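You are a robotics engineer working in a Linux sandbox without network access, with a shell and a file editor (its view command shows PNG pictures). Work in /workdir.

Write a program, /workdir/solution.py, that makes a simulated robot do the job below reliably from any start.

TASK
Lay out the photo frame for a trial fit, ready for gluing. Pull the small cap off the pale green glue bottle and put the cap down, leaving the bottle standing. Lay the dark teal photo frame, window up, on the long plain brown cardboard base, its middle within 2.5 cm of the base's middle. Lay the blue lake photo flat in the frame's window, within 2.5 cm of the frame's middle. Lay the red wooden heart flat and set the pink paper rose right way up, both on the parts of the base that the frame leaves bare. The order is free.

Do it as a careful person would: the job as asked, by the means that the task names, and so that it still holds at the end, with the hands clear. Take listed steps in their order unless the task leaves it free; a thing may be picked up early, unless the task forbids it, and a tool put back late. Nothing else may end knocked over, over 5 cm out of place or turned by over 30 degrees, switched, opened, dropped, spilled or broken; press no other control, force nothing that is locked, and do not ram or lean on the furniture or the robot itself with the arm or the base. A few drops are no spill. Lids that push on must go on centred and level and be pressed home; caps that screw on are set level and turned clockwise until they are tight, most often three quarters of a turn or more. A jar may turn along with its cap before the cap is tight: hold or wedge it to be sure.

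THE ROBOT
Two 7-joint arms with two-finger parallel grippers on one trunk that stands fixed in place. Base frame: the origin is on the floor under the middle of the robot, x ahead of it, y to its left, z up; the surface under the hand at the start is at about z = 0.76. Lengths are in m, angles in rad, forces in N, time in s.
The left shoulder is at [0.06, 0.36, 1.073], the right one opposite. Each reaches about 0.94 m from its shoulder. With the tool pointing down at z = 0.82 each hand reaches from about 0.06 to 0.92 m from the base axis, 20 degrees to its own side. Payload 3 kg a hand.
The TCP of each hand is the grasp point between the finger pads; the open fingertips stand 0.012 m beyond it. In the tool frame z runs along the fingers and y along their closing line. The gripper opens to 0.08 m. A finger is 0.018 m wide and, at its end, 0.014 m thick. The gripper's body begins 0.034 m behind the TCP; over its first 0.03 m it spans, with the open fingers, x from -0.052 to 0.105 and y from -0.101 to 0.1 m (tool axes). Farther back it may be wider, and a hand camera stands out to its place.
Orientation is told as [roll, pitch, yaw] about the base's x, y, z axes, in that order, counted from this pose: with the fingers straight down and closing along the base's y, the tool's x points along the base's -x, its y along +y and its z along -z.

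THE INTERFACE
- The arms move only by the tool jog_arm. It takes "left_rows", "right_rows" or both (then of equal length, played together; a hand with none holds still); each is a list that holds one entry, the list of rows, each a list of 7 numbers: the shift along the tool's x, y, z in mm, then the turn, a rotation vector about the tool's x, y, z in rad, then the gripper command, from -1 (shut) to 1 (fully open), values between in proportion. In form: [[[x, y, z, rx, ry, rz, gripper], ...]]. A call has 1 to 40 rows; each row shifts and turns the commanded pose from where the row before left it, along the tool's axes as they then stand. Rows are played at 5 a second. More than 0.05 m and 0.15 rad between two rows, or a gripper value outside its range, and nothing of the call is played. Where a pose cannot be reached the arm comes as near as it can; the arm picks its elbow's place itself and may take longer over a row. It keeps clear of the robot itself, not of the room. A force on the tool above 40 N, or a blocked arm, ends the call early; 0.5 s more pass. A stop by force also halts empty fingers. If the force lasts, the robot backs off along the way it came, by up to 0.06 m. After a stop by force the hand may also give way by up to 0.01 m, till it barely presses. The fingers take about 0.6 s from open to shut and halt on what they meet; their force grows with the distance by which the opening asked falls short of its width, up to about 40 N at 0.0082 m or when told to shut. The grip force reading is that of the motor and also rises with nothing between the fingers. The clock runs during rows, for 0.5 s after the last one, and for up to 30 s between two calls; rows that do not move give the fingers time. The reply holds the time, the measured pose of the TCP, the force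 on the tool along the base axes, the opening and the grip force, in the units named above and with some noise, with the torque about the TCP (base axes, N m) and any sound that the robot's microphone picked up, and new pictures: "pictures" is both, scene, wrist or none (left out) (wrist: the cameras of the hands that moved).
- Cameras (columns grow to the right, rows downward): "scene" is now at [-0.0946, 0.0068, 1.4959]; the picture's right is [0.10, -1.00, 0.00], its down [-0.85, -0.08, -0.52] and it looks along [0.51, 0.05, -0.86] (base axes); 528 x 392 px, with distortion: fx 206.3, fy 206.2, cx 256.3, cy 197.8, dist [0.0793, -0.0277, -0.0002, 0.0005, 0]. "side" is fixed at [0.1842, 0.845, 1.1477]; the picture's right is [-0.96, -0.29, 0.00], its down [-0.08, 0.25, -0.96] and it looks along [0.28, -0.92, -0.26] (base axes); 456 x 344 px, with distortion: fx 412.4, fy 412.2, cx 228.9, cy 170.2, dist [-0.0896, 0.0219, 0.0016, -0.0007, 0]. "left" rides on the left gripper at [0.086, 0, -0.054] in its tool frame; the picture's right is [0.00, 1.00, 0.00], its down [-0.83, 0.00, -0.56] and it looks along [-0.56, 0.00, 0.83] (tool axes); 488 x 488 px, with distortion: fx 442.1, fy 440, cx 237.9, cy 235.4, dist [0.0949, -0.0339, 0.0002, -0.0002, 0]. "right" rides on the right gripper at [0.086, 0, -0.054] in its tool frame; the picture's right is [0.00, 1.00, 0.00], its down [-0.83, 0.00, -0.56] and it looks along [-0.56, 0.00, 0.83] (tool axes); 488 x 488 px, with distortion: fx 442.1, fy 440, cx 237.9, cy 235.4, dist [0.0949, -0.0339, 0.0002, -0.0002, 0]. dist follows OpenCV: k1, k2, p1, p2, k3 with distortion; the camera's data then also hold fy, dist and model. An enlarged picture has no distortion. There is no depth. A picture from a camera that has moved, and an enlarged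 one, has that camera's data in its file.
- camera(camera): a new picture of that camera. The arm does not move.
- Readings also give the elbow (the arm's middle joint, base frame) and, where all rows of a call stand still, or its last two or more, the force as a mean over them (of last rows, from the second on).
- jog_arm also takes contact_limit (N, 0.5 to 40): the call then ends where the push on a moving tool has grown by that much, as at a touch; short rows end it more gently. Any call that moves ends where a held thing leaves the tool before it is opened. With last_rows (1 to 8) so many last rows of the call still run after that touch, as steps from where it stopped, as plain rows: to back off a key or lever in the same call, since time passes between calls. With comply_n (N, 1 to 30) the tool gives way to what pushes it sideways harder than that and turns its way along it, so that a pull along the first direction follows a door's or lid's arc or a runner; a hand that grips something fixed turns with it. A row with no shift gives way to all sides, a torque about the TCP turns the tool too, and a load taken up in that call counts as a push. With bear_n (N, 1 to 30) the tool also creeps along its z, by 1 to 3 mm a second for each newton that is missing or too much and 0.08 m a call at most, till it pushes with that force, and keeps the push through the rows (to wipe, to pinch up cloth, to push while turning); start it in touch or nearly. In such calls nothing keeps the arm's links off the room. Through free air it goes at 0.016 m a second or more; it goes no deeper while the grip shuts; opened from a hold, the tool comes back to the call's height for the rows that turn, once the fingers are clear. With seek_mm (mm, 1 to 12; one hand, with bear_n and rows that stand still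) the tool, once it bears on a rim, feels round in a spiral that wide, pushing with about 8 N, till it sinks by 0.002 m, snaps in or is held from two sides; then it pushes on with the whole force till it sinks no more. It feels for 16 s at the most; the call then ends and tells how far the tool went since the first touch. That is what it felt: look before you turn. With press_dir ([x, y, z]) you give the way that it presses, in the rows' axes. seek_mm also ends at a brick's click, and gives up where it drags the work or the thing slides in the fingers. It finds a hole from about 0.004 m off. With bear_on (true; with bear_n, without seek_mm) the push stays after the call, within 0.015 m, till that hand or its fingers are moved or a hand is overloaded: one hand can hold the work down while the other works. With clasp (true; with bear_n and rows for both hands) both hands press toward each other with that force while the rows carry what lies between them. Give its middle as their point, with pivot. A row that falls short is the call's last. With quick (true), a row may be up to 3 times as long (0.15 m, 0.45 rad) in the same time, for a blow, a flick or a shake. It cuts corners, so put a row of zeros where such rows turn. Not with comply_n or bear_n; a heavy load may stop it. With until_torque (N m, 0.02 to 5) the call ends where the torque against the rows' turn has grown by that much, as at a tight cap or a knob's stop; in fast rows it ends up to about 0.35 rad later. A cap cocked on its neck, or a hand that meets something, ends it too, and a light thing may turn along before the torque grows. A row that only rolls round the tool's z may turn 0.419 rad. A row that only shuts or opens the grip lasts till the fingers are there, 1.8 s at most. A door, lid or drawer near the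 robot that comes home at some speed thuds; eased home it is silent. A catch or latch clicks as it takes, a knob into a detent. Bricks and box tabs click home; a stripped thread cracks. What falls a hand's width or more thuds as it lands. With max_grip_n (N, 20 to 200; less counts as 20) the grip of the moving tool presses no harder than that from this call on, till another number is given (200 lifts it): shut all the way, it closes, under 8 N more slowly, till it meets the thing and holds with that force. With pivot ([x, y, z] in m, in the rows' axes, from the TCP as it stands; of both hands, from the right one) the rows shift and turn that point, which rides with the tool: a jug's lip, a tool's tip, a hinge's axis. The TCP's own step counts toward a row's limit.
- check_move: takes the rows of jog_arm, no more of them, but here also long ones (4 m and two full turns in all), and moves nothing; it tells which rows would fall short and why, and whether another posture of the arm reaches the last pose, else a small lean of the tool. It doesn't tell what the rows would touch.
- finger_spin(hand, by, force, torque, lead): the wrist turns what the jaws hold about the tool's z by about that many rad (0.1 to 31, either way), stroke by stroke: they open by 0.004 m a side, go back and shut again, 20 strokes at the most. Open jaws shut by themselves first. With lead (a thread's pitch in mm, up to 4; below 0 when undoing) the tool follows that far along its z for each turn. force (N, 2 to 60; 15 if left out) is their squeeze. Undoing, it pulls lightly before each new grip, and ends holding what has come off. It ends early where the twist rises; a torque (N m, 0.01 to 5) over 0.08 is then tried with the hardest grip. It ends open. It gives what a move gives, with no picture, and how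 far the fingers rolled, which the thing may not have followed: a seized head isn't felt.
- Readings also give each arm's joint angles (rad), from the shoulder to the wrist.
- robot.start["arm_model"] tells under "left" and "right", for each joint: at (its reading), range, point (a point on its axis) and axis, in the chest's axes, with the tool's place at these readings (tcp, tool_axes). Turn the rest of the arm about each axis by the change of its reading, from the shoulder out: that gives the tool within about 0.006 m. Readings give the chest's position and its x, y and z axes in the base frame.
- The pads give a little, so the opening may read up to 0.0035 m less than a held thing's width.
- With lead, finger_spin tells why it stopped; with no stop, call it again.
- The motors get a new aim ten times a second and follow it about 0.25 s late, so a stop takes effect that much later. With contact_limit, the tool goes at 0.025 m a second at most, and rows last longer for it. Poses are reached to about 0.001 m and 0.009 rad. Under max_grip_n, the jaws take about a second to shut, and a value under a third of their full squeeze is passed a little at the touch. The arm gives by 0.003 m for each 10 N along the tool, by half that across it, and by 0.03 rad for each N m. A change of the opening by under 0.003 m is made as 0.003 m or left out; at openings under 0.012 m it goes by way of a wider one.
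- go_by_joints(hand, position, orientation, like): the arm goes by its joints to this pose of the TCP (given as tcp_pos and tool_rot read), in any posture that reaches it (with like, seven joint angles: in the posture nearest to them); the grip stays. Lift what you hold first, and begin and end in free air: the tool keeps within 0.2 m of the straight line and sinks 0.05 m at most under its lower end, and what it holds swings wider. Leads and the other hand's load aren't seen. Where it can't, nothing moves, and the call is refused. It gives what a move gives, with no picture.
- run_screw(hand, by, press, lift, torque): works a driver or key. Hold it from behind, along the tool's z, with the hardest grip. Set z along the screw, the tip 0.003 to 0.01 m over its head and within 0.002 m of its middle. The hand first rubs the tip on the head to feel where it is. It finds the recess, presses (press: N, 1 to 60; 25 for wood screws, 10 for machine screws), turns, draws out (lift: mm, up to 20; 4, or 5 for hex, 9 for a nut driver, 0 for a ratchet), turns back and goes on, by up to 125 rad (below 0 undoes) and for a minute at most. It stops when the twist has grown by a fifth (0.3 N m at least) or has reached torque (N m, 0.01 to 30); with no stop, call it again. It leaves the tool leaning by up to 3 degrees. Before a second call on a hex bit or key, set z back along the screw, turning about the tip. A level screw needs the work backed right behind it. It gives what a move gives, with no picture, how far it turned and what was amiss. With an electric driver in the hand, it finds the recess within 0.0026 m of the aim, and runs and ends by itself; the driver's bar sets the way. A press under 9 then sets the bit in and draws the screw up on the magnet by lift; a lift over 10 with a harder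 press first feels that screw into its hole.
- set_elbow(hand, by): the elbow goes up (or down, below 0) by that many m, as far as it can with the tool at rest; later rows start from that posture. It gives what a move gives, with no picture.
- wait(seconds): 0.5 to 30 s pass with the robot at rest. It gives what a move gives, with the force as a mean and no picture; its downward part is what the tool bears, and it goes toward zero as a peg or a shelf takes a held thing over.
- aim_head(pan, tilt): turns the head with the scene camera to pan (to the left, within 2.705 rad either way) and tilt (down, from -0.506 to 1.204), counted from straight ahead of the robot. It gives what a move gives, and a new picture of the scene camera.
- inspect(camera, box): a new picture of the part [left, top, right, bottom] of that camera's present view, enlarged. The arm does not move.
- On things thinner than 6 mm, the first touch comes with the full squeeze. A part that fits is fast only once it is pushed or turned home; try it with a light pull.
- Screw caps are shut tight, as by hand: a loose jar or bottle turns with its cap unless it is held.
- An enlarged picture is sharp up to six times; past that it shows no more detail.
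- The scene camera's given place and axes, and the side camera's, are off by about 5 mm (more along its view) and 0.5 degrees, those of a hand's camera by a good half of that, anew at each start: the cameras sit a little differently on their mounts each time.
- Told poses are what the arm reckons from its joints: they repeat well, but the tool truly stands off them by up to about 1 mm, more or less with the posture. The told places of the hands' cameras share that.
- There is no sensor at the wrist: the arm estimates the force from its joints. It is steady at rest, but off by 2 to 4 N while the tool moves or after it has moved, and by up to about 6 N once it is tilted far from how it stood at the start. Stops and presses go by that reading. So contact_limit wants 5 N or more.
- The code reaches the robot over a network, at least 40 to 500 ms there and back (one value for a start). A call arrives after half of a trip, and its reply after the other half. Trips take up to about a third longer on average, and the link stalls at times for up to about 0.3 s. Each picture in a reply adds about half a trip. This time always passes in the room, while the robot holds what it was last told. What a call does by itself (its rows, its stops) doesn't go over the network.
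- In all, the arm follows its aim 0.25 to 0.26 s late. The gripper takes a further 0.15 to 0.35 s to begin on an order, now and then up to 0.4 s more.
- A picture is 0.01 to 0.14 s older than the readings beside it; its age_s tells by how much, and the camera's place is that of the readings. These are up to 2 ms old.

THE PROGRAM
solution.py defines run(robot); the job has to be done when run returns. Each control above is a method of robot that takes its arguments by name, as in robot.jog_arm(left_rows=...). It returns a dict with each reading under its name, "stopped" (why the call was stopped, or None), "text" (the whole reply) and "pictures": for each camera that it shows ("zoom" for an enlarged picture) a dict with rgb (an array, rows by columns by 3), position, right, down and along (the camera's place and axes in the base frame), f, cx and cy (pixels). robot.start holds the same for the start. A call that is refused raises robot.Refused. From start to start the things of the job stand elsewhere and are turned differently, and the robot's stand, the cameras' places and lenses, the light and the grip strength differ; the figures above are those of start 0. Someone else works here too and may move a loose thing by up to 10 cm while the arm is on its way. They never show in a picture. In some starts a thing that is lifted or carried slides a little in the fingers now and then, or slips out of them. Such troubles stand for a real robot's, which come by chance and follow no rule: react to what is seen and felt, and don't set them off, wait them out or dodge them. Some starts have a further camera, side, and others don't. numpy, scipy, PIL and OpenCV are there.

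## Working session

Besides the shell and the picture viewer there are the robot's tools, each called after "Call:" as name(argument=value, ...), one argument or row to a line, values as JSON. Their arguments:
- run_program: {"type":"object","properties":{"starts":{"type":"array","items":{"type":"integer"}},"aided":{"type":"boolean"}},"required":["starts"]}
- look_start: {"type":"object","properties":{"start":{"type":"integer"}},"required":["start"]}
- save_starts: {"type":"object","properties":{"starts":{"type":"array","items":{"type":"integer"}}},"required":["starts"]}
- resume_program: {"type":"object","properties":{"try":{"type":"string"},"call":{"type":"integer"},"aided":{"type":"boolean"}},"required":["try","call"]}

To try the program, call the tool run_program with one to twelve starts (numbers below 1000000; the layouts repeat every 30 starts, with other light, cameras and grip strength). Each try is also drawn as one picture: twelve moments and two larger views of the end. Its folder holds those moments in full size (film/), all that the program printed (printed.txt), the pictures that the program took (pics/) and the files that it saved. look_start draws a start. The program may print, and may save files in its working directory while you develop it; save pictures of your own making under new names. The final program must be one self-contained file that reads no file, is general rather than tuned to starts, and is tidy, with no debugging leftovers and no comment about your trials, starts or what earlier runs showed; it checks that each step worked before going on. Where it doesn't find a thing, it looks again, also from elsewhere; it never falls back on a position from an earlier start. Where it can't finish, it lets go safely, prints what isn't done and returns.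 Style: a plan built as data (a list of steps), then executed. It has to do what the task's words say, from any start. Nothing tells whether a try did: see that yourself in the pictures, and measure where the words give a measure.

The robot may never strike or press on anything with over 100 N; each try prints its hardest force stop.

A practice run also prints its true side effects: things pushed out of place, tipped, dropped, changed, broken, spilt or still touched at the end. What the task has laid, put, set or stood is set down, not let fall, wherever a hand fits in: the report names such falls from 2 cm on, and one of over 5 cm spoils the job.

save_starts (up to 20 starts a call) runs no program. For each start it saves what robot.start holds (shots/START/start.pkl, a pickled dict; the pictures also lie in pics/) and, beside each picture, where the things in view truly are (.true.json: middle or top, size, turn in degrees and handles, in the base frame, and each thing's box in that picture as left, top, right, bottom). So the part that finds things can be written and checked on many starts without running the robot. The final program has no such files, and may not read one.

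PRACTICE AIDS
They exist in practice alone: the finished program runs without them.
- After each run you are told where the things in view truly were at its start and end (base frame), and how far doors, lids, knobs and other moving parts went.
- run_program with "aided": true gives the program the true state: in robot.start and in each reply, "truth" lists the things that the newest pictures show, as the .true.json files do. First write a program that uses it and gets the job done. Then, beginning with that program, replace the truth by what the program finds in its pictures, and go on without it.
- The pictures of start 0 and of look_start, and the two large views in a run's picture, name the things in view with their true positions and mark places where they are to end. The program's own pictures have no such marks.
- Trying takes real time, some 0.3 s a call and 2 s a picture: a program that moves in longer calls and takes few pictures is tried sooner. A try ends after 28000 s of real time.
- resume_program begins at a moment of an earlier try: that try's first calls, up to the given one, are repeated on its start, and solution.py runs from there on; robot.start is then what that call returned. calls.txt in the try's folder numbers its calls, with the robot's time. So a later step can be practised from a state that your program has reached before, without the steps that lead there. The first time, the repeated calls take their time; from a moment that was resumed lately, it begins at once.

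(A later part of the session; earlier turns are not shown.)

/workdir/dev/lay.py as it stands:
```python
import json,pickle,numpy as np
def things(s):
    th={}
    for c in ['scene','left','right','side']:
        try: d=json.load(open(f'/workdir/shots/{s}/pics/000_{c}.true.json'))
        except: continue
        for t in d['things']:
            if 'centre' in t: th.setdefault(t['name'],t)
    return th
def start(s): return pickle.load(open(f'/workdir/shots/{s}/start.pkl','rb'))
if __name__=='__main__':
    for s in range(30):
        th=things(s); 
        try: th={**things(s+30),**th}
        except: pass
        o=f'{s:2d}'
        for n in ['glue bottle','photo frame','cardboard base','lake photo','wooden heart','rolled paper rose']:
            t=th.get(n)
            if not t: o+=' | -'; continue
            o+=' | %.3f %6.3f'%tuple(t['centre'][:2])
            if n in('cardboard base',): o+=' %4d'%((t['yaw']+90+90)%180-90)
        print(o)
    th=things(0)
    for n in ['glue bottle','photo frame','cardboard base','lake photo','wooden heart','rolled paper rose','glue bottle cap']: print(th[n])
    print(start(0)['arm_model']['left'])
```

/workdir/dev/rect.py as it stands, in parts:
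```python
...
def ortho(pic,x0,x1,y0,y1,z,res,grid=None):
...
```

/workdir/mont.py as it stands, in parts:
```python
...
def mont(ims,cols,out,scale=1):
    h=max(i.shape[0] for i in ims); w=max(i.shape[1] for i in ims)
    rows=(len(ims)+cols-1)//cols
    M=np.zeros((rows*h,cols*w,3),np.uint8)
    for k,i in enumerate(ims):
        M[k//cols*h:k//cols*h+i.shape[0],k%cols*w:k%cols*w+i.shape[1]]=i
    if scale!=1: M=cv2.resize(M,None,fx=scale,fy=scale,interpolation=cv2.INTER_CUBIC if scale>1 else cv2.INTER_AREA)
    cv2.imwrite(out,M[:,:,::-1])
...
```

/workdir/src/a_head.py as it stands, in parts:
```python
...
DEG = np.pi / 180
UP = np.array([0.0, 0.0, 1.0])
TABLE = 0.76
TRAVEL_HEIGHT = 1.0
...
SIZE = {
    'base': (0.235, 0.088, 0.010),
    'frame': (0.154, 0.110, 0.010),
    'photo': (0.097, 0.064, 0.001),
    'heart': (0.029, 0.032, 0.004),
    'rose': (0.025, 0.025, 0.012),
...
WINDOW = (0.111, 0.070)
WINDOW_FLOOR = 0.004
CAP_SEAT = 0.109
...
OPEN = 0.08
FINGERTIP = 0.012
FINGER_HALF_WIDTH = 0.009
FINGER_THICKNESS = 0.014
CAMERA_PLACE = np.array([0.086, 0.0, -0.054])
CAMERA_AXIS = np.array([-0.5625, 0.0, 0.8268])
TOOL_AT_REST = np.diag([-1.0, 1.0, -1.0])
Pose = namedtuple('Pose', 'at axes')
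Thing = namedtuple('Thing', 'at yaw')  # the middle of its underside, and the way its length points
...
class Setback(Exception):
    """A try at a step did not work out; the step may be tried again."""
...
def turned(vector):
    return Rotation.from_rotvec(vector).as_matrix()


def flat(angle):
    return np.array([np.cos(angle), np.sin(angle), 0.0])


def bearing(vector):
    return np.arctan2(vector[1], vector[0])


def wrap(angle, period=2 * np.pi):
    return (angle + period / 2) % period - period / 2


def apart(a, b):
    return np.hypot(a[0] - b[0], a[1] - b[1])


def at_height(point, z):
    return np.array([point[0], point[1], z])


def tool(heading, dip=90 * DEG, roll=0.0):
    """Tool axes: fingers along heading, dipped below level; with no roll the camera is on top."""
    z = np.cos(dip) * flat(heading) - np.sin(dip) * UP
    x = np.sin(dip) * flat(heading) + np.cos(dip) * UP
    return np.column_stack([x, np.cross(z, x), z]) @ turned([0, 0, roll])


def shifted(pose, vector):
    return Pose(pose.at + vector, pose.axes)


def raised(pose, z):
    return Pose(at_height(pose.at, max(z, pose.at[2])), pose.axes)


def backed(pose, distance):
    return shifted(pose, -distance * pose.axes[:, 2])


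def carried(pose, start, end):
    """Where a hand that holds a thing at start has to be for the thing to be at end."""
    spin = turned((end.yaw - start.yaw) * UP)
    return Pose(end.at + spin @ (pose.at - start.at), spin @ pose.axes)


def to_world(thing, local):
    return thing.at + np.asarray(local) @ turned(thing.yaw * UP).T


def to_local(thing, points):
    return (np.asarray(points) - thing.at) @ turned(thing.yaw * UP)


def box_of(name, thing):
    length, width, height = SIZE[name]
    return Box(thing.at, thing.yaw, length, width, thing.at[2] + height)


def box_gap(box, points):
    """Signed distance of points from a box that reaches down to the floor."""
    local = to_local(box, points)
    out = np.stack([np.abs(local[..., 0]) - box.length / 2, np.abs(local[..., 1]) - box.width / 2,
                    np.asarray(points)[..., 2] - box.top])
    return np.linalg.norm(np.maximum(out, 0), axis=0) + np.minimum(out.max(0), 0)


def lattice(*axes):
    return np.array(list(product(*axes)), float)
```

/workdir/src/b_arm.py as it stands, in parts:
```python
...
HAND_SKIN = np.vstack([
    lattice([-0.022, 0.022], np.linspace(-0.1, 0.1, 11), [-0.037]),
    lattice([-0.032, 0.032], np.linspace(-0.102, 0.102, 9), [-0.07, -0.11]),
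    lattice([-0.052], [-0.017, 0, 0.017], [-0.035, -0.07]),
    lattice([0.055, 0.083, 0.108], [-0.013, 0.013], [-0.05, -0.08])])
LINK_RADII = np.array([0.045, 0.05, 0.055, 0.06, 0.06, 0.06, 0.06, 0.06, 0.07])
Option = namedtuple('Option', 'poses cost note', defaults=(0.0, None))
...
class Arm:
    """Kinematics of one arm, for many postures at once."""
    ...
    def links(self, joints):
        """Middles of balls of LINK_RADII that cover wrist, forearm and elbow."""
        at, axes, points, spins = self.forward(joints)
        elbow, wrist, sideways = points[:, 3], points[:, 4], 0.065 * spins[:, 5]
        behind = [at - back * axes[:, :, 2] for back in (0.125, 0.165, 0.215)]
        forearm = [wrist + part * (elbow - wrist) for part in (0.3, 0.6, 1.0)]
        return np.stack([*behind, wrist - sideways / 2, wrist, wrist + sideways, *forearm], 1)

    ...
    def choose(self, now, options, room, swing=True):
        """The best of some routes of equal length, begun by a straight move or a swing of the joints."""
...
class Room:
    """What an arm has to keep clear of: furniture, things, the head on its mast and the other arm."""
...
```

```bash
cd /workdir/src
cat > c_hand.py <<'EOF'
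# ---------------------------------------------------------------- moving a hand

class Hand:
    """One arm of the robot, with its latest readings."""

    def __init__(self, robot, side):
        self.robot, self.side, self.reading = robot, side, robot.start
        self.arm = Arm(robot.start['arm_model'][side], np.array(robot.start['chest position']))
        self.asked = OPEN
        self.camera_error = np.zeros(3)

    @property
    def pose(self):
        turn = Rotation.from_euler('xyz', self.reading[self.side + '_tool_rot']).as_matrix()
        return Pose(np.array(self.reading[self.side + '_tcp_pos']), turn @ TOOL_AT_REST)

    @property
    def joints(self):
        return np.array(self.reading[self.side + '_joint angles'])

    @property
    def opening(self):
        return self.reading[self.side + '_opening']

    def is_at(self, pose, distance=0.008, angle=4 * DEG):
        turn = Rotation.from_matrix(self.pose.axes.T @ pose.axes).magnitude()
        return np.linalg.norm(self.pose.at - pose.at) < distance and turn < angle

    def balls(self):
        """Middles and radii of balls that cover this arm and its hand."""
        skin = self.pose.at + HAND_SKIN @ self.pose.axes.T
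        return np.vstack([self.arm.links(self.joints[None])[0], skin]), np.r_[LINK_RADII, [0.005] * len(skin)]

    def send(self, rows, **options):
        """Plays rows with the grip as last asked; gives the reason for a stop, if there was one."""
        rows = [[*map(float, row), float(np.clip(2 * self.asked / OPEN - 1, -1, 1))] for row in rows]
        for first in range(0, len(rows), 40):
            self.reading = self.robot.jog_arm(**{self.side + '_rows': [rows[first:first + 40]]}, **options)
            if self.reading['stopped']:
                break
        return self.reading['stopped']

    def play(self, poses, step, **options):
        rows, (at, axes) = [], self.pose
        for goal in poses:
            turn = Rotation.from_matrix(axes.T @ goal.axes).as_rotvec()
            count = int(1 + max(np.linalg.norm(goal.at - at) / step, np.linalg.norm(turn) / min(0.14, 6 * step + 0.03)))
            for _ in range(count):
                rows.append([*(1000 * (goal.at - at) @ axes / count), *(turn / count)])
                axes = axes @ turned(turn / count)
            at = goal.at
        return self.send(rows, **options)

    def move(self, *poses, step=0.035):
        """Goes through free air, in rows of at most the given length."""
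        stop = self.play(poses, step)
        if stop or not self.is_at(poses[-1]):
            raise Setback(f'the {self.side} hand did not get there: {stop or "it fell short"}')

    def feel(self, pose, force=5.0):
        """Goes slowly toward a pose; tells whether it met something on the way."""
        met = None
        for _ in range(4):
            if not self.play([pose], 0.003, contact_limit=force):
                return False
            if met is not None and np.linalg.norm(self.pose.at - met) < 0.002:
                break
            met = self.pose.at
            if np.linalg.norm(pose.at - met) < 0.008:
                break
            self.play([shifted(self.pose, 0.003 * (met - pose.at) / np.linalg.norm(met - pose.at))], 0.003)
        return True

    def jaws(self, width, force=200):
        self.asked = width
        self.send([[0] * 6] * (2 if width else 4), max_grip_n=force)

    def begin(self, options, room):
        """Picks the best of some routes and goes to its first pose from above."""
        if self.pose.at[2] < TRAVEL_HEIGHT - 0.01:
            self.play([raised(self.pose, TRAVEL_HEIGHT)], 0.035)
        options = [option._replace(poses=[raised(option.poses[0], TRAVEL_HEIGHT), *option.poses]) for option in options]
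        route = self.arm.choose(self.joints, options, room)
        above = route.poses[0]
        if not route.direct:
            self.reading = self.robot.go_by_joints(
                hand=self.side, position=above.at.tolist(), like=route.joints.tolist(),
                orientation=Rotation.from_matrix(above.axes @ TOOL_AT_REST).as_euler('xyz').tolist())
        self.move(*route.poses[:2])
        return route._replace(poses=route.poses[1:])

    def picture(self):
        picture = dict(self.robot.camera(camera=self.side)['pictures'][self.side])
        picture['position'] = picture['position'] + self.pose.axes @ self.camera_error
        return picture


EOF
cat > e_job.py <<'EOF'
# ---------------------------------------------------------------- the job

VIEW_DISTANCE = {'base': 0.34, 'frame': 0.26, 'photo': 0.22, 'heart': 0.18, 'rose': 0.18, 'bottle': 0.24, 'cap': 0.18}
CARRY_HEIGHT = 0.035  # of a thing's underside over the table: clear of a rose on the base
BOTTLE_GRIP_HEIGHT = 0.069
OVERHANG = 0.03
ROUND = np.arange(-180, 180, 30) * DEG


def view_of(name, thing, axes):
    """The pose with these tool axes from which the hand camera has a thing in its middle."""
    middle = thing.at + UP * SIZE[name][2] / 2
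    return Pose(middle - axes @ (CAMERA_PLACE + VIEW_DISTANCE[name] * CAMERA_AXIS), axes)


def leanings(heading, place, shoulder):
    """Upright tool axes and, for a far place, axes that lean outward about the closing line; with their costs."""
    outward = np.sign(np.cos(heading - bearing(place - shoulder)))
    leans = [0, 12, 24] if apart(place, shoulder) > 0.73 else [0]
    return [(tool(heading, (90 - outward * lean) * DEG), lean / 40) for lean in leans]


def tips_on(point, axes):
    """The pose that has the lowest edge of the fingertips at a point."""
    low_side = -np.sign(axes[2, 0]) * FINGER_HALF_WIDTH
    tilted = min(1.0, abs(axes[2, 0]) / 0.4)
    over = axes @ [0.4 * tilted * low_side, 0, FINGERTIP]
    return Pose(point - at_height(over, axes[2] @ [low_side, 0, FINGERTIP]), axes)


def fingertips(pose, width):
    """Points on the ends of the fingers at an opening."""
    across = [side * (width / 2 + out) for side in (-1, 1) for out in (0, FINGER_THICKNESS + 0.002)]
    return pose.at + lattice([-FINGER_HALF_WIDTH, FINGER_HALF_WIDTH], across, [FINGERTIP]) @ pose.axes.T


def under_photo(foot, heading, slope, dip, roll, depth, width):
    """The pose whose lower finger reaches by depth under the near end of a photo that slopes up from its far end."""
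    end = foot + SIZE['photo'][0] * (np.sin(slope) * UP - np.cos(slope) * flat(heading))
    axes = tool(heading, dip)
    return Pose(end + axes @ [width / 2, 0, depth - FINGERTIP], tool(heading, dip, roll))


class Job:
    """What is known of the table, and the steps of the work."""

    def __init__(self, robot):
        self.robot = robot
        self.left, self.right = Hand(robot, 'left'), Hand(robot, 'right')
        self.things = {}
        self.edge = Room.PLATFORM.at[0] + Room.PLATFORM.length / 2
        self.clutter = None
        self.camera_trued = self.looked_over = False
        self.bottle_home = self.bottle_grip = None

    # ---- looking

    def room(self, hand, *without):
        other = self.right if hand is self.left else self.left
        boxes = [box_of(name, thing) for name, thing in self.things.items() if name not in without]
        return Room(self.edge, boxes, *other.balls())

    def space(self, points, *without):
        """How far places on the table are from clutter and from the known things."""
        points = np.asarray(points) * [1, 1, 0]
        gaps = [box_gap(box_of(name, thing), points) for name, thing in self.things.items() if name not in without]
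        return np.min([self.clutter.sample(points), *gaps], axis=0)

    def park(self):
        for hand, side in ((self.right, -1), (self.left, 1)):
            aside = Pose(np.array([0.42, side * 0.45, 1.15]), TOOL_AT_REST)
            if not hand.is_at(aside) and not (hand is self.left and self.bottle_grip):
                hand.begin([Option([aside])], self.room(hand))

    def is_parked(self):
        return all(hand.pose.at[2] > 1.1 and abs(hand.pose.at[1]) > 0.4 for hand in (self.left, self.right))

    def look(self, name, hand=None, headings=ROUND):
        """Measures a thing with a hand camera, looking for it anew if it is not where it was."""
        hand = hand or self.right
        self.sight(hand, name, lambda thing: [
            Option([view_of(name, thing, axes)], cost) for heading in headings
            for axes, cost in leanings(heading, thing.at, hand.arm.shoulder)])
        return self.things[name]

    def sight(self, hand, name, options_for):
        """Looks at a thing from the start of the best route to it; gives that route as it suits what was seen."""
        for _ in range(4):
            if name not in self.things:
                self.survey()
            if name not in self.things:
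                continue
            hand.asked = OPEN
            hand.begin(options_for(self.things[name]), self.room(hand, name))
            if not self.measure(hand, name):
                del self.things[name]
                continue
            near = [option for option in options_for(self.things[name]) if hand.is_at(option.poses[0], 0.035, 20 * DEG)]
            if near:
                return hand.arm.choose(hand.joints, near, self.room(hand, name), swing=False)
        raise Setback(f'the {name} was not found')

    def true_camera(self):
        """Finds how far the right hand's camera is off its given place, from two opposed views of the frame."""
        self.right.camera_error = np.zeros(3)
        across = np.column_stack([np.cross([0, 1, 0], CAMERA_AXIS), [0, 1, 0]])
        seen, effects = [], []
        for heading in (90 * DEG, -90 * DEG):
            seen.append(self.look('frame', headings=[heading]).at)
            axes = self.right.pose.axes
            moves, ray = axes @ across, axes @ CAMERA_AXIS
            effects.append((moves - np.outer(ray, moves[2]) / ray[2])[:2])
        error = np.linalg.solve(effects[0] - effects[1], (seen[1] - seen[0])[:2])
        if np.linalg.norm(error) > 0.012:
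            raise Setback('the frame was moved between the two views')
        self.right.camera_error = across @ error
        self.things['frame'] = self.things['frame']._replace(at=seen[1] + np.r_[effects[1] @ error, 0])
        self.camera_trued = True

    # ---- taking and setting down

    def grasp(self, hand, name, least, most, force=20):
        hand.jaws(0, force)
        self.check_hold(hand, name, least, most)

    @staticmethod
    def check_hold(hand, name, least, most):
        if not least <= hand.opening <= most:
            raise Setback(f'the {name} is not in the fingers (opening {hand.opening:.4f} m)')

    def set_down(self, hand, name, pose, width):
        """Lowers what a hand holds till it rests, lets go and draws the fingers clear."""
        held = hand.opening
        hand.move(shifted(pose, 0.008 * UP), step=0.01)
        hand.feel(shifted(pose, -0.002 * UP))
        self.check_hold(hand, name, held / 2, held + 0.01)
        hand.play([shifted(hand.pose, 0.001 * UP)], 0.003)
        hand.jaws(width)
        hand.move(shifted(hand.pose, 0.04 * UP), step=0.012)

    def let_go(self):
        """After a setback: sets down what the right hand may still hold, and draws it clear."""
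        hand = self.right
        if hand.asked == 0 and hand.opening > 0.0006:
            hand.feel(Pose(at_height(hand.pose.at, TABLE), hand.pose.axes))
            hand.play([shifted(hand.pose, 0.001 * UP)], 0.003)
        if hand.asked == 0:
            hand.jaws(hand.opening + 0.016)
        hand.play([backed(hand.pose, 0.03)], 0.01)

    # ---- bottle and cap

    def bottle_spot(self):
        """A clear place for the bottle that both hands reach, away from the rest of the work."""
        places = lattice(np.arange(self.edge + 0.06, 0.62, 0.01), np.arange(0.16, 0.42, 0.01), [TABLE])
        work = np.min([box_gap(box_of(name, self.things[name]), places)
                       for name in ('frame', 'photo', 'base') if name in self.things], axis=0)
        reach = np.linalg.norm((places - self.right.arm.shoulder)[:, :2], axis=1)
        score = (4 * np.minimum(self.space(places, 'bottle'), 0.055) + 2 * np.minimum(work, 0.13)
                 - 3 * np.maximum(reach - 0.82, 0) - 0.3 * np.linalg.norm(places[:, :2] - [0.5, 0.3], axis=1))
        return places[np.argmax(score)]

    def take_bottle(self, goal):
        """Takes the bottle by its side with the left hand and stands it at a place, still held."""
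        hand = self.left

        def options(bottle):
            found = []
            for swerve in np.arange(-60, 46, 15) * DEG:
                heading = bearing(bottle.at - hand.arm.shoulder) + swerve
                grip = Pose(bottle.at + BOTTLE_GRIP_HEIGHT * UP, tool(heading, 6 * DEG))
                end = carried(grip, Thing(bottle.at, heading), goal(heading))
                found.append(Option([shifted(backed(grip, 0.1), 0.03 * UP), backed(grip, 0.045), grip,
                                     shifted(grip, 0.02 * UP), shifted(end, 0.02 * UP), end], 0.1 * abs(swerve), heading))
            return found

        route = self.sight(hand, 'bottle', options)
        self.bottle_home = self.bottle_home or Thing(self.things['bottle'].at, route.note)
        hand.move(route.poses[1], step=0.015)
        if hand.feel(route.poses[2], force=8):
            raise Setback('the left hand met something on its way to the bottle')
        self.grasp(hand, 'bottle', 0.033, 0.043)
        self.bottle_grip = True
        self.carry_bottle(goal(route.note))

    def carry_bottle(self, goal):
        hand = self.left
        end = Pose(goal.at + BOTTLE_GRIP_HEIGHT * UP, tool(goal.yaw, 6 * DEG))
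        try:
            hand.move(shifted(hand.pose, 0.02 * UP), shifted(end, 0.02 * UP), shifted(end, 0.006 * UP), step=0.012)
            hand.feel(shifted(end, -0.001 * UP), force=6)
            self.check_hold(hand, 'bottle', 0.033, 0.043)
        finally:
            self.things['bottle'] = Thing(at_height(hand.pose.at, TABLE), 0.0)

    def release_bottle(self):
        hand = self.left
        self.bottle_grip = None
        hand.jaws(OPEN)
        hand.move(backed(hand.pose, 0.07), step=0.012)

    def hold_bottle(self):
        spot = self.bottle_spot()
        self.take_bottle(lambda heading: Thing(spot, -90 * DEG))

    def uncap(self):
        hand, bottle = self.right, self.things['bottle']
        facing = bearing(-self.left.pose.axes[:, 2])
        places = np.array([bottle.at + reach * flat(facing + np.pi + side * DEG)
                           for reach in (0.06, 0.075, 0.09) for side in range(-75, 76, 15)])
        way_home = np.linspace(bottle.at, self.bottle_home.at, 20)
        off_way = np.linalg.norm(places[:, None] - way_home, axis=2).min(1)
        score = (2 * np.minimum(self.space(places, 'bottle'), 0.035) + 2 * np.minimum(places[:, 0] - self.edge, 0.06)
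                 + np.minimum(off_way, 0.06) + 0.1 * places[:, 1])
        seat, spot = Thing(bottle.at + CAP_SEAT * UP, 0.0), Thing(places[np.argmax(score)], 0.0)
        options = []
        for dip in (55 * DEG, 65 * DEG):
            grip = Pose(seat.at + 0.017 * UP, tool(facing, dip))
            end = carried(grip, seat, spot)
            options.append(Option([backed(grip, 0.06), grip, shifted(grip, 0.028 * UP),
                                   raised(end, grip.at[2] + 0.028), end]))
        hand.asked = 0.035
        _, grip, pulled, over, end = hand.begin(options, self.room(hand, 'bottle')).poses
        self.measure(hand, 'bottle')
        hand.move(backed(grip, 0.03), step=0.01)
        if hand.feel(grip, force=8):
            raise Setback('the right hand met something on its way to the cap')
        self.grasp(hand, 'cap', 0.008, 0.017)
        hand.move(pulled, step=0.003)
        self.check_hold(hand, 'cap', 0.008, 0.017)
        hand.move(over, step=0.015)
        hand.move(shifted(end, 0.02 * UP), step=0.02)
        self.set_down(hand, 'cap', end, 0.035)
        self.things['cap'] = spot

    def return_bottle(self):
        self.carry_bottle(self.bottle_home)
        self.release_bottle()

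    # ---- heart, rose and frame

    def frame_on_base(self):
        frame, base = self.things.get('frame'), self.things.get('base')
        return bool(frame and base and apart(frame.at, base.at) < 0.012
                    and abs(wrap(frame.yaw - base.yaw - np.pi / 2, np.pi)) < 15 * DEG)

    def frame_goal(self):
        base = self.things['base']
        return self.things['frame'] if self.frame_on_base() else Thing(base.at + SIZE['base'][2] * UP, base.yaw + np.pi / 2)

    def on_bare_base(self, name):
        if not {name, 'base'} <= set(self.things):
            return False
        middle = at_height(self.things[name].at, 0)
        return (box_gap(box_of('base', self.things['base']), middle) < -0.015
                and box_gap(box_of('frame', self.frame_goal()), middle) > SIZE[name][1] / 2 + 0.004)

    def bare_spot(self, name):
        """The middle of the base's bare end that falls to the heart or the rose."""
        base = self.things['base']
        shift = to_local(base, self.frame_goal().at)[0]
        ends = [to_world(base, [shift / 2 + side * (SIZE['base'][0] + SIZE['frame'][1]) / 4, 0, SIZE['base'][2]])
                for side in (-1, 1)]
        own = self.things[name].at
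        other = self.things.get({'heart': 'rose', 'rose': 'heart'}[name])
        if other is None:
            return min(ends, key=lambda end: apart(end, own))
        costs = [apart(ends[k], own) + apart(ends[1 - k], other.at) + (apart(ends[k], other.at) < 0.05) for k in (0, 1)]
        return ends[int(np.argmin(costs))]

    def finger_cost(self, pose, width, name):
        """Grows as the open fingers come near other things."""
        tips = fingertips(pose, width)
        below = [other for other, thing in self.things.items() if thing.at[2] + SIZE[other][2] < tips[:, 2].min() + 0.002]
        return 60 * max(0, 0.012 - self.space(tips, name, *below).min())

    def lay_trim(self, name):
        """Moves the heart or the rose onto a bare end of the base."""
        hand = self.right
        width = SIZE[name][1] + 0.018
        self.look('base')

        def options(thing):
            found, spot = [], self.bare_spot(name)
            for closing, offset, cost in (HEART_GRIPS if name == 'heart' else ROSE_GRIPS):
                for side in (-1, 1):
                    heading = thing.yaw + closing + side * np.pi / 2
                    for axes, lean_cost in leanings(heading, thing.at, hand.arm.shoulder):
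                        grip = tips_on(to_world(thing, [*offset, 0.001]), axes)
                        for spin in (-60 * DEG, 0, 60 * DEG):
                            end = carried(grip, thing, Thing(spot, thing.yaw + spin))
                            high = grip.at[2] - thing.at[2] + max(TABLE + CARRY_HEIGHT, thing.at[2] + 0.02)
                            found.append(Option(
                                [view_of(name, thing, axes), shifted(grip, 0.025 * UP), grip, raised(grip, high), raised(end, high), end],
                                cost + lean_cost + 0.05 * abs(spin) + self.finger_cost(grip, width, name)
                                + self.finger_cost(end, width, name), spot))
            return found

        route = self.sight(hand, name, options)
        _, above, grip, lifted, over, end = route.poses
        hand.asked = width
        hand.move(above, shifted(grip, 0.016 * UP), step=0.015)
        hand.feel(shifted(grip, -0.004 * UP))
        if hand.pose.at[2] > grip.at[2] + 0.002:
            raise Setback(f'the fingers came down on something beside the {name}')
        hand.move(shifted(hand.pose, 0.0015 * UP), step=0.003)
        self.grasp(hand, name, 0.017, 0.036)
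        try:
            hand.move(lifted, over, step=0.015)
            self.set_down(hand, name, end, hand.opening + 0.014)
        finally:
            self.things[name] = self.lying(name, hand.pose.at, self.things[name].yaw)
        self.look(name)

    def lay_frame(self):
        hand = self.right
        base = self.look('base')
        border = (SIZE['frame'][1] + WINDOW[1]) / 4

        def options(frame):
            found = []
            for side, facing, crossing in product((-1, 1), (0, np.pi), (-np.pi / 2, np.pi / 2)):
                for axes, cost in leanings(frame.yaw + facing, frame.at, hand.arm.shoulder):
                    grip = tips_on(to_world(frame, [0, side * border, WINDOW_FLOOR + 0.002]), axes)
                    goal = Thing(base.at + SIZE['base'][2] * UP, base.yaw + crossing)
                    end = carried(grip, frame, goal)
                    high = grip.at[2] - frame.at[2] + max(TABLE + CARRY_HEIGHT, frame.at[2] + 0.02)
                    found.append(Option(
                        [view_of('frame', frame, axes), shifted(grip, 0.025 * UP), grip, raised(grip, high), raised(end, high), end],
                        cost + self.finger_cost(grip, 0.04, 'frame') + self.finger_cost(end, 0.04, 'frame'), goal))
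            return found

        route = self.sight(hand, 'frame', options)
        _, above, grip, lifted, over, end = route.poses
        hand.asked = 0.04
        hand.move(above, shifted(grip, 0.012 * UP), step=0.02)
        if hand.feel(grip) and hand.pose.at[2] > grip.at[2] + 0.002:
            raise Setback('the fingers came down on the frame')
        self.grasp(hand, 'frame', 0.015, 0.026)
        try:
            hand.move(lifted, over, step=0.015)
            self.set_down(hand, 'frame', end, 0.036)
        finally:
            spin = bearing(hand.pose.axes[:, 1]) - bearing(grip.axes[:, 1])
            frame = self.things['frame']
            self.things['frame'] = self.lying('frame', hand.pose.at + turned(spin * UP) @ (frame.at - grip.at), frame.yaw + spin)
        self.look('frame')

    # ---- photo

    def photo_in_window(self):
        if not {'photo', 'frame'} <= set(self.things):
            return False
        corners = lattice([-0.5, 0.5], [-0.5, 0.5], [0]) * SIZE['photo']
        local = to_local(self.things['frame'], to_world(self.things['photo'], corners))
        return bool(np.all(np.abs(local[:, :2]) < np.array(WINDOW) / 2 + 0.001))

    def slide_photo(self, path_for):
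        """Presses on the photo with both fingertips and slides it along the places that path_for gives."""
        hand = self.right

        def options(photo):
            photo = photo._replace(yaw=wrap(photo.yaw, np.pi))
            found, path = [], path_for(photo)
            for facing in (0, np.pi):
                for axes, cost in leanings(photo.yaw + facing, photo.at, hand.arm.shoulder):
                    press = tips_on(to_world(photo, [0.006, 0, SIZE['photo'][2]]), axes)
                    found.append(Option([view_of('photo', photo, axes), shifted(press, 0.012 * UP), press,
                                         *[carried(press, photo, place) for place in path]], cost, path[-1]))
            return found

        route = self.sight(hand, 'photo', options)
        _, above, press, *path = route.poses
        hand.asked = 0.024
        hand.move(shifted(above, 0.02 * UP), above, step=0.02)
        if not hand.feel(shifted(press, -0.012 * UP)):
            raise Setback('the fingers did not meet the photo')
        hand.play([shifted(pose, (hand.pose.at[2] - press.at[2]) * UP) for pose in path], 0.008, bear_n=5)
        hand.move(shifted(hand.pose, 0.03 * UP), step=0.01)
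        self.things['photo'] = route.note

    def way_to_edge(self, photo):
        """Two places by which the photo slides clear of other things till it juts over the table's edge."""
        outline = lattice([-0.5, 0, 0.5], [-0.5, 0, 0.5], [0]) * SIZE['photo']
        best = None
        for back, aside, end_y in product((0.0, 0.05, 0.12), np.arange(-0.04, 0.13, 0.02), np.arange(-0.12, 0.17, 0.02)):
            end = np.array([self.edge - OVERHANG + SIZE['photo'][0] / 2, end_y, photo.at[2]])
            via = np.array([max(end[0], photo.at[0] - back), photo.at[1] + aside, photo.at[2]])
            middles = np.vstack([np.linspace(photo.at, via, 6), np.linspace(via, end, 14)])
            space = self.space(middles[:, None] + outline, 'photo').min(1)
            cost = (np.sum(np.maximum(0.025 - space, 0) ** 2) * 500 + apart(photo.at, via) + apart(via, end)
                    + 0.3 * abs(end_y - 0.02))
            if best is None or cost < best[0]:
                best = cost, [Thing(via, photo.yaw if back == aside == 0 else 0.0), Thing(end, 0.0)]
        return best[1]

    def juts_out(self):
        photo = self.things['photo']
        return (abs(self.edge - photo.at[0] + SIZE['photo'][0] / 2 - OVERHANG) < 0.006
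                and abs(wrap(photo.yaw, np.pi)) < 8 * DEG)

    def lay_photo(self):
        hand = self.right
        frame = self.look('frame')
        for _ in range(4):
            if 'photo' in self.things and self.juts_out():
                break
            self.look_at_edge()
            self.slide_photo(self.way_to_edge)
            self.look('photo', headings=[0.0])
        else:
            raise Setback('the photo did not come to the edge of the table')
        photo = self.things['photo']
        heading = wrap(photo.yaw, np.pi)
        foot = at_height(photo.at + flat(heading) * SIZE['photo'][0] / 2, TABLE)
        options = []
        for roll, facing, dip in product((np.pi / 2, -np.pi / 2), (0, np.pi), np.array([46, 54, 62]) * DEG):
            scoop = [under_photo(foot + 0.002 * part * flat(heading), heading, 14 * DEG * part, (49 - 9 * part) * DEG, roll, 0.017, OPEN)
                     for part in (0, 0.5, 1)]
            before = shifted(scoop[0], -0.004 * flat(heading))
            way = frame.yaw + facing
            goal = frame.at + (WINDOW_FLOOR + 0.0005) * UP + (WINDOW[0] / 2 - 0.005) * flat(way)
            stood = under_photo(goal, way, dip + 2 * DEG, dip, roll, 0.014, 0)
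            lowered = [under_photo(goal, way, slope, dip + part * (62 * DEG - dip), roll, 0.012, 0.03)
                       for part, slope in zip((0.25, 0.5, 0.75, 1), np.linspace(dip - 7 * DEG, 16 * DEG, 5)[1:])]
            options.append(Option([backed(before, 0.07), before, *scoop, shifted(scoop[-1], [0.04, 0, 0.045]),
                                   shifted(stood, 0.025 * UP), stood, *lowered,
                                   shifted(lowered[-1], -0.014 * flat(way))], abs(dip - 46 * DEG), way))
        hand.asked = OPEN
        poses = hand.begin(options, self.room(hand, 'photo')).poses
        hand.move(poses[1], step=0.01)
        hand.move(*poses[2:5], step=0.005)
        self.grasp(hand, 'photo', 0.0006, 0.004, force=200)
        hand.move(*poses[5:7], step=0.015)
        hand.move(poses[7], step=0.005)
        self.check_hold(hand, 'photo', 0.0006, 0.004)
        self.dump('stood')
        hand.jaws(0.03)
        self.dump('opened')
        hand.move(*poses[8:12], step=0.005)
        self.dump('lowered')
        hand.move(poses[12], shifted(poses[12], 0.04 * UP), step=0.005)
        self.things['photo'] = Thing(frame.at + WINDOW_FLOOR * UP, frame.yaw)
        self.look('photo')

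    def lying(self, name, place, yaw):
        """A thing at a place, at the height of what it would lie on there."""
        ground, height = at_height(place, 0), TABLE
        base, frame = self.things.get('base'), self.things.get('frame')
        if name != 'base' and base and box_gap(box_of('base', base), ground) < 0:
            height += SIZE['base'][2]
        if name not in ('base', 'frame') and frame and box_gap(box_of('frame', frame), ground) < 0:
            inside = np.all(np.abs(to_local(frame, ground)[:2]) < np.array(WINDOW) / 2)
            height = frame.at[2] + (WINDOW_FLOOR if inside else SIZE['frame'][2])
        return Thing(at_height(place, height), yaw)


ROSE_GRIPS = [(closing * DEG, (0, 0), 0) for closing in range(0, 180, 30)]
HEART_GRIPS = [(90 * DEG, (-0.004, 0), 0.1), (48 * DEG, (-0.002, 0.002), 0), (-48 * DEG, (-0.002, -0.002), 0)]

EOF
cat > ../dev/aided.py <<'EOF'
import pickle, time
NAMES={'bottle':'glue bottle','frame':'photo frame','base':'cardboard base','photo':'lake photo','heart':'wooden heart','rose':'rolled paper rose','cap':'glue bottle cap'}
TRUTH={}; SHOTS=[]
def note(rep):
    tr=rep.get('truth')
    if tr:
        if isinstance(tr,dict): tr=tr.get('things',tr)
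        for t in tr:
            if 'centre' in t: TRUTH[t['name']]=t
    return rep
def true_thing(name):
    t=TRUTH.get(NAMES[name])
    if t is None: return None
    if name=='photo':
        c=np.array(t['own_corners']); return Thing(np.r_[c.mean(0)[:2],c[:,2].min()],bearing(c[2]+c[3]-c[1]-c[0]))
    return Thing(np.r_[t['centre'][:2],t['foot_top_z'][0]],(t['yaw']+HEART_TURN*(name=='heart')+90)*DEG)
HEART_TURN=0
class Spy:
    def __init__(s,robot):
        s.r=robot; s.start=note(robot.start); s.Refused=robot.Refused; s.n=0; s.tag=''
    def __getattr__(s,k):
        def call(**a):
            s.n+=1
            rep=note(getattr(s.r,k)(**a))
            for c,p in (rep.get('pictures') or {}).items():
                SHOTS.append(dict(call=s.n,tag=s.tag,cam=c,pic={k:v for k,v in p.items() if k!='rgb'},png=cv2.imencode('.png',p['rgb'])[1],truth={n:true_thing(n) and tuple(true_thing(n)) for n in NAMES}))
            if k in('jog_arm','go_by_joints'):
                h=a.get('hand') or ('left' if 'left_rows' in a else 'right')
                print(f"  {s.n} t={rep['t']} {k[:3]} {h[0]} n={len(a.get(h+'_rows',[[]])[0])} p={rep[h+'_tcp_pos']} F={rep[h+'_contact_force']} op={rep[h+'_opening']} {rep['stopped'] or ''}",'' if 'like' not in a else np.round(np.array(a['like'])-rep[h+'_joint angles'],2))
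            return rep
        return call
class NoClutter:
    def sample(s,p): return np.full(np.shape(p)[:-1],1.0)
def a_survey(self):
    self.park()
    self.robot.tag='survey'
    pic=self.robot.aim_head(pan=0.0,tilt=0.82)['pictures']['scene']
    H,W=pic['rgb'].shape[:2]
    for y in (0.22,-0.22):
        d=np.array([0.56,y,0.76])-pic['position']; u,v=pic['cx']+pic['f']*(d@pic['right'])/(d@pic['along']),pic['cy']+pic['f']*(d@pic['down'])/(d@pic['along'])
        hw=0.45*pic['f']; hh=hw*H/W
        self.robot.inspect(camera='scene',box=[int(u-hw),int(v-hh),int(u+hw),int(v+hh)])
    first=not self.things
    for n in NAMES:
        if n!='cap' and true_thing(n) and not(n=='bottle' and self.bottle_grip): self.things[n]=true_thing(n)
    if first: self.edge=round((self.things['photo'].at[0])/0.05)*0.05-0.38
    self.clutter=NoClutter()
def a_measure(self,hand,name):
    self.robot.tag=name
    hand.picture()
    t=true_thing(name)
    if not(name=='bottle' and self.bottle_grip): self.things[name]=t
    print(' seen',name,np.round(t.at,3),round(t.yaw/DEG))
    return True
def a_edge(self):
    hand=self.right; hand.asked=OPEN
    t=Thing(np.array([self.edge,0.02,TABLE]),0)
    hand.begin([Option([view_of('photo',t,tool(0.0))])],self.room(hand))
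    self.robot.tag='edge'; hand.picture()
def a_dump(self,tag):
    self.robot.tag=tag
    self.right.picture()
    print(' dump',tag,TRUTH['lake photo']['own_corners'])
Job.survey=a_survey; Job.measure=a_measure; Job.look_at_edge=a_edge; Job.dump=a_dump
def run(robot):
    robot=Spy(robot); job=Job(robot)
    steps=[('survey',job.survey,lambda:bool(job.things)),('cal',job.true_camera,lambda:job.camera_trued),
      ('hold',job.hold_bottle,lambda:job.bottle_grip),('cap',job.uncap,lambda:'cap' in job.things),
      ('heart',lambda:job.lay_trim('heart'),lambda:job.on_bare_base('heart')),('rose',lambda:job.lay_trim('rose'),lambda:job.on_bare_base('rose')),
      ('frame',job.lay_frame,job.frame_on_base),('photo',job.lay_photo,job.photo_in_window),('over',lambda:job.look('base'),None),
      ('back',job.return_bottle,lambda:not job.bottle_grip),('park',job.park,job.is_parked)]
    try:
        for name,act,ok in steps:
            for k in range(2):
                print('STEP',name,k)
                try: act()
                except Setback as e:
                    print('SETBACK',e); job.let_go()
                if ok is None or ok(): break
            else: print('NOT DONE',name)
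    finally:
        pickle.dump(SHOTS,open('shots.pkl','wb'))
EOF
cd /workdir; cat src/a_head.py src/b_arm.py src/c_hand.py src/e_job.py dev/aided.py > solution.py; python3 -c "import solution"
cd dev; python3 - <<'EOF'
from rect import *
import lay
ims=[]
for s in (0,1,2,3,5,8):
    t=lay.things(s)['wooden heart']; p=lay.start(s)['pictures']['right']; x,y=t['centre'][:2]
    im=ortho(p,x-0.03,x+0.03,y-0.03,y+0.03,0.764,0.0002); a=np.radians(t['yaw'])
    cv2.line(im,(150,150),(int(150-100*np.sin(a)),int(150-100*np.cos(a))),(0,0,255),1); ims.append(im)
mont(ims,6,'/tmp/m.png')
EOF
```

```text
(no output)
```

View /tmp/m.png

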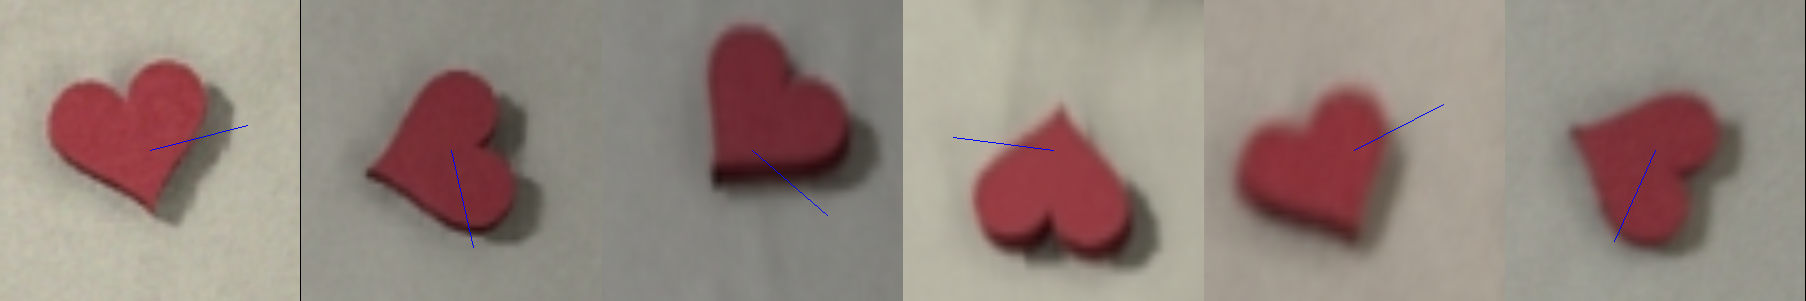

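```bash
cd /workdir; python3 - <<'EOF'
p='src/e_job.py'; s=open(p).read()
s=s.replace("HEART_GRIPS = [(90 * DEG, (-0.004, 0), 0.1), (48 * DEG, (-0.002, 0.002), 0), (-48 * DEG, (-0.002, -0.002), 0)]","HEART_GRIPS = [(90 * DEG, (0.006, 0), 0.1), (45 * DEG, (0.002, 0.0035), 0), (-45 * DEG, (0.002, -0.0035), 0)]")
open(p,'w').write(s)
EOF
cat > dev/mka.sh <<'EOF'
cd /workdir; cat src/a_head.py src/b_arm.py src/c_hand.py src/e_job.py dev/aided.py > solution.py; python3 -c "import solution"
EOF
sh dev/mka.sh
```

```text
(no output)
```

Call:
run_program(
  starts=[0],
  aided=true,
)

```text
start 0: the program ran to its end; ended at 264 s after 128 calls; force stops 0; side effects: none; picture: runs/011_start0/film.png
truly, at the start (base frame, m): glue bottle middle [0.503, 0.26, 0.824], turned 53.0 degrees; photo frame middle [0.464, 0.041, 0.765], turned -90.0 degrees; cardboard base top [0.54, -0.184, 0.77], turned 87.0 degrees; lake photo middle [0.6, -0.06, 0.761], its own corners [[0.548, -0.034, 0.76], [0.556, -0.098, 0.76], [0.652, -0.086, 0.76], [0.644, -0.023, 0.76]], 100% lying open; wooden heart middle [0.588, -0.29, 0.762], turned -76.0 degrees; cardboard base middle [0.542, -0.185, 0.765], turned 91.0 degrees; rolled paper rose middle [0.339, -0.341, 0.766], turned -109.0 degrees; glue bottle cap middle [0.503, 0.26, 0.88], turned 53.0 degrees; cardboard dress cut-out middle [0.655, 0.235, 0.762], turned -85.0 degrees; cardboard strut middle [0.7, 0.31, 0.762], turned -102.0 degrees; marked backing board middle [0.71, 0.435, 0.762], turned -4.0 degrees; poppies photo middle [0.575, 0.46, 0.762], its own corners [[0.532, 0.499, 0.76], [0.522, 0.436, 0.76], [0.618, 0.421, 0.76], [0.628, 0.484, 0.76]], 100% lying open; glue brush middle [0.816, 0.343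, 0.765], turned -86.0 degrees; paint brush middle [0.854, 0.373, 0.765], turned -93.0 degrees; glue pot lid middle [0.915, 0.2, 0.807], turned -90.0 degrees; masking tape roll middle [0.78, -0.25, 0.769], turned -90.0 degrees
truly, at the end (base frame, m): glue bottle middle [0.504, 0.26, 0.824], turned 54.0 degrees; photo frame middle [0.543, -0.186, 0.775], turned 180.0 degrees; cardboard base top [0.54, -0.184, 0.77], turned 87.0 degrees; lake photo middle [0.544, -0.19, 0.775], its own corners [[0.576, -0.141, 0.774], [0.512, -0.141, 0.774], [0.512, -0.238, 0.774], [0.576, -0.238, 0.774]], 100% lying open; wooden heart middle [0.628, -0.183, 0.772], turned -73.0 degrees; cardboard base middle [0.542, -0.185, 0.765], turned 91.0 degrees; rolled paper rose middle [0.339, -0.341, 0.766], turned -109.0 degrees; poppies photo middle [0.575, 0.46, 0.762], its own corners [[0.532, 0.499, 0.76], [0.522, 0.436, 0.76], [0.618, 0.421, 0.76], [0.628, 0.484, 0.76]], 100% lying open; glue bottle cap middle [0.574, 0.28, 0.771], turned 21.0 degrees
truly, parts that move: printer power key slides from 0 (shut) to 2 (open) mm: -0 at the start, -0 to -0 on the way, -0 at the end
8 t=199.8 jog r n=7 p=[0.2439, 0.0201, 0.7735] F=[4.0, -0.2, 1.8] op=0.0235  
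  99 t=201.4 jog r n=4 p=[0.2437, 0.0194, 0.8014] F=[1.0, -0.4, 0.5] op=0.0235  
  100 t=203.4 jog r n=6 p=[0.2433, 0.0188, 1.0007] F=[1.3, 0.3, -2.1] op=0.08  
  101 t=205.2 jog r n=5 p=[0.2766, 0.0208, 0.8876] F=[0.1, -0.2, 0.4] op=0.08  
 seen photo [0.238 0.02  0.759] 1
  103 t=207.3 jog r n=4 p=[0.2757, 0.0207, 1.0009] F=[0.4, 1.4, -3.1] op=0.08  
  104 t=212.0 jog r n=18 p=[0.1737, 0.0194, 0.8343] F=[-0.8, 1.2, -0.9] op=0.08  
  105 t=214.2 jog r n=7 p=[0.2191, 0.0214, 0.7833] F=[0.3, -0.1, 0.7] op=0.08  
  106 t=216.4 jog r n=7 p=[0.2251, 0.0202, 0.8106] F=[-0.3, 0.9, -2.2] op=0.08  
  107 t=218.6 jog r n=4 p=[0.2251, 0.0203, 0.8105] F=[-0.3, 0.9, -2.2] op=0.0017  
  108 t=225.0 jog r n=28 p=[0.5423, -0.1726, 0.8693] F=[0.0, 0.7, 0.4] op=0.0017  
  109 t=226.8 jog r n=5 p=[0.5431, -0.1732, 0.8456] F=[0.5, 0.3, 1.3] op=0.0017  
 dump stood [[0.575, -0.172, 0.846], [0.511, -0.173, 0.847], [0.513, -0.238, 0.774], [0.577, -0.237, 0.774]]
  111 t=228.8 jog r n=2 p=[0.5431, -0.1734, 0.8457] F=[0.6, 0.0, 1.6] op=0.0296  
 dump opened [[0.575, -0.162, 0.836], [0.511, -0.163, 0.836], [0.513, -0.238, 0.774], [0.577, -0.237, 0.774]]
  113 t=232.4 jog r n=12 p=[0.5435, -0.157, 0.8083] F=[0.6, -0.2, 0.1] op=0.0296  
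 dump lowered [[0.577, -0.145, 0.8], [0.513, -0.145, 0.801], [0.513, -0.238, 0.774], [0.576, -0.239, 0.774]]
  115 t=236.1 jog r n=12 p=[0.5427, -0.1426, 0.8485] F=[-0.7, 0.0, -1.3] op=0.0296  
  116 t=237.9 jog r n=5 p=[0.5425, -0.1427, 0.9996] F=[1.3, -0.4, -1.2] op=0.08  
  117 t=240.7 jog r n=9 p=[0.5761, -0.2052, 0.9017] F=[-0.4, -0.2, 2.1] op=0.08  
 seen photo [ 0.544 -0.19   0.774] -90
STEP over 0
  119 t=242.5 jog r n=3 p=[0.5756, -0.2048, 1.0006] F=[0.7, 0.7, -0.1] op=0.08  
  120 t=244.6 jog r n=5 p=[0.595, -0.2764, 0.992] F=[1.3, -0.3, 1.2] op=0.08  
 seen base [ 0.542 -0.185  0.76 ] 181
STEP back 0
  122 t=247.8 jog l n=10 p=[0.5024, 0.2609, 0.8342] F=[1.2, 4.2, 2.6] op=0.0378  
  123 t=249.2 jog l n=3 p=[0.5035, 0.2599, 0.8286] F=[0.7, 5.6, 2.1] op=0.0378  
  124 t=251.3 jog l n=2 p=[0.5036, 0.2598, 0.8285] F=[0.6, 5.8, 3.1] op=0.08  
  125 t=253.3 jog l n=6 p=[0.4653, 0.3183, 0.8365] F=[1.2, 4.0, 1.6] op=0.08  
STEP park 0
  126 t=257.3 jog r n=16 p=[0.4198, -0.4497, 1.1497] F=[1.9, 0.5, -1.3] op=0.08  
  127 t=259.1 jog l n=5 p=[0.4665, 0.3182, 0.9994] F=[1.3, 5.0, 1.3] op=0.08  
  128 t=263.8 jog l n=19 p=[0.4201, 0.4503, 1.15] F=[0.1, -0.1, 0.3] op=0.08
```

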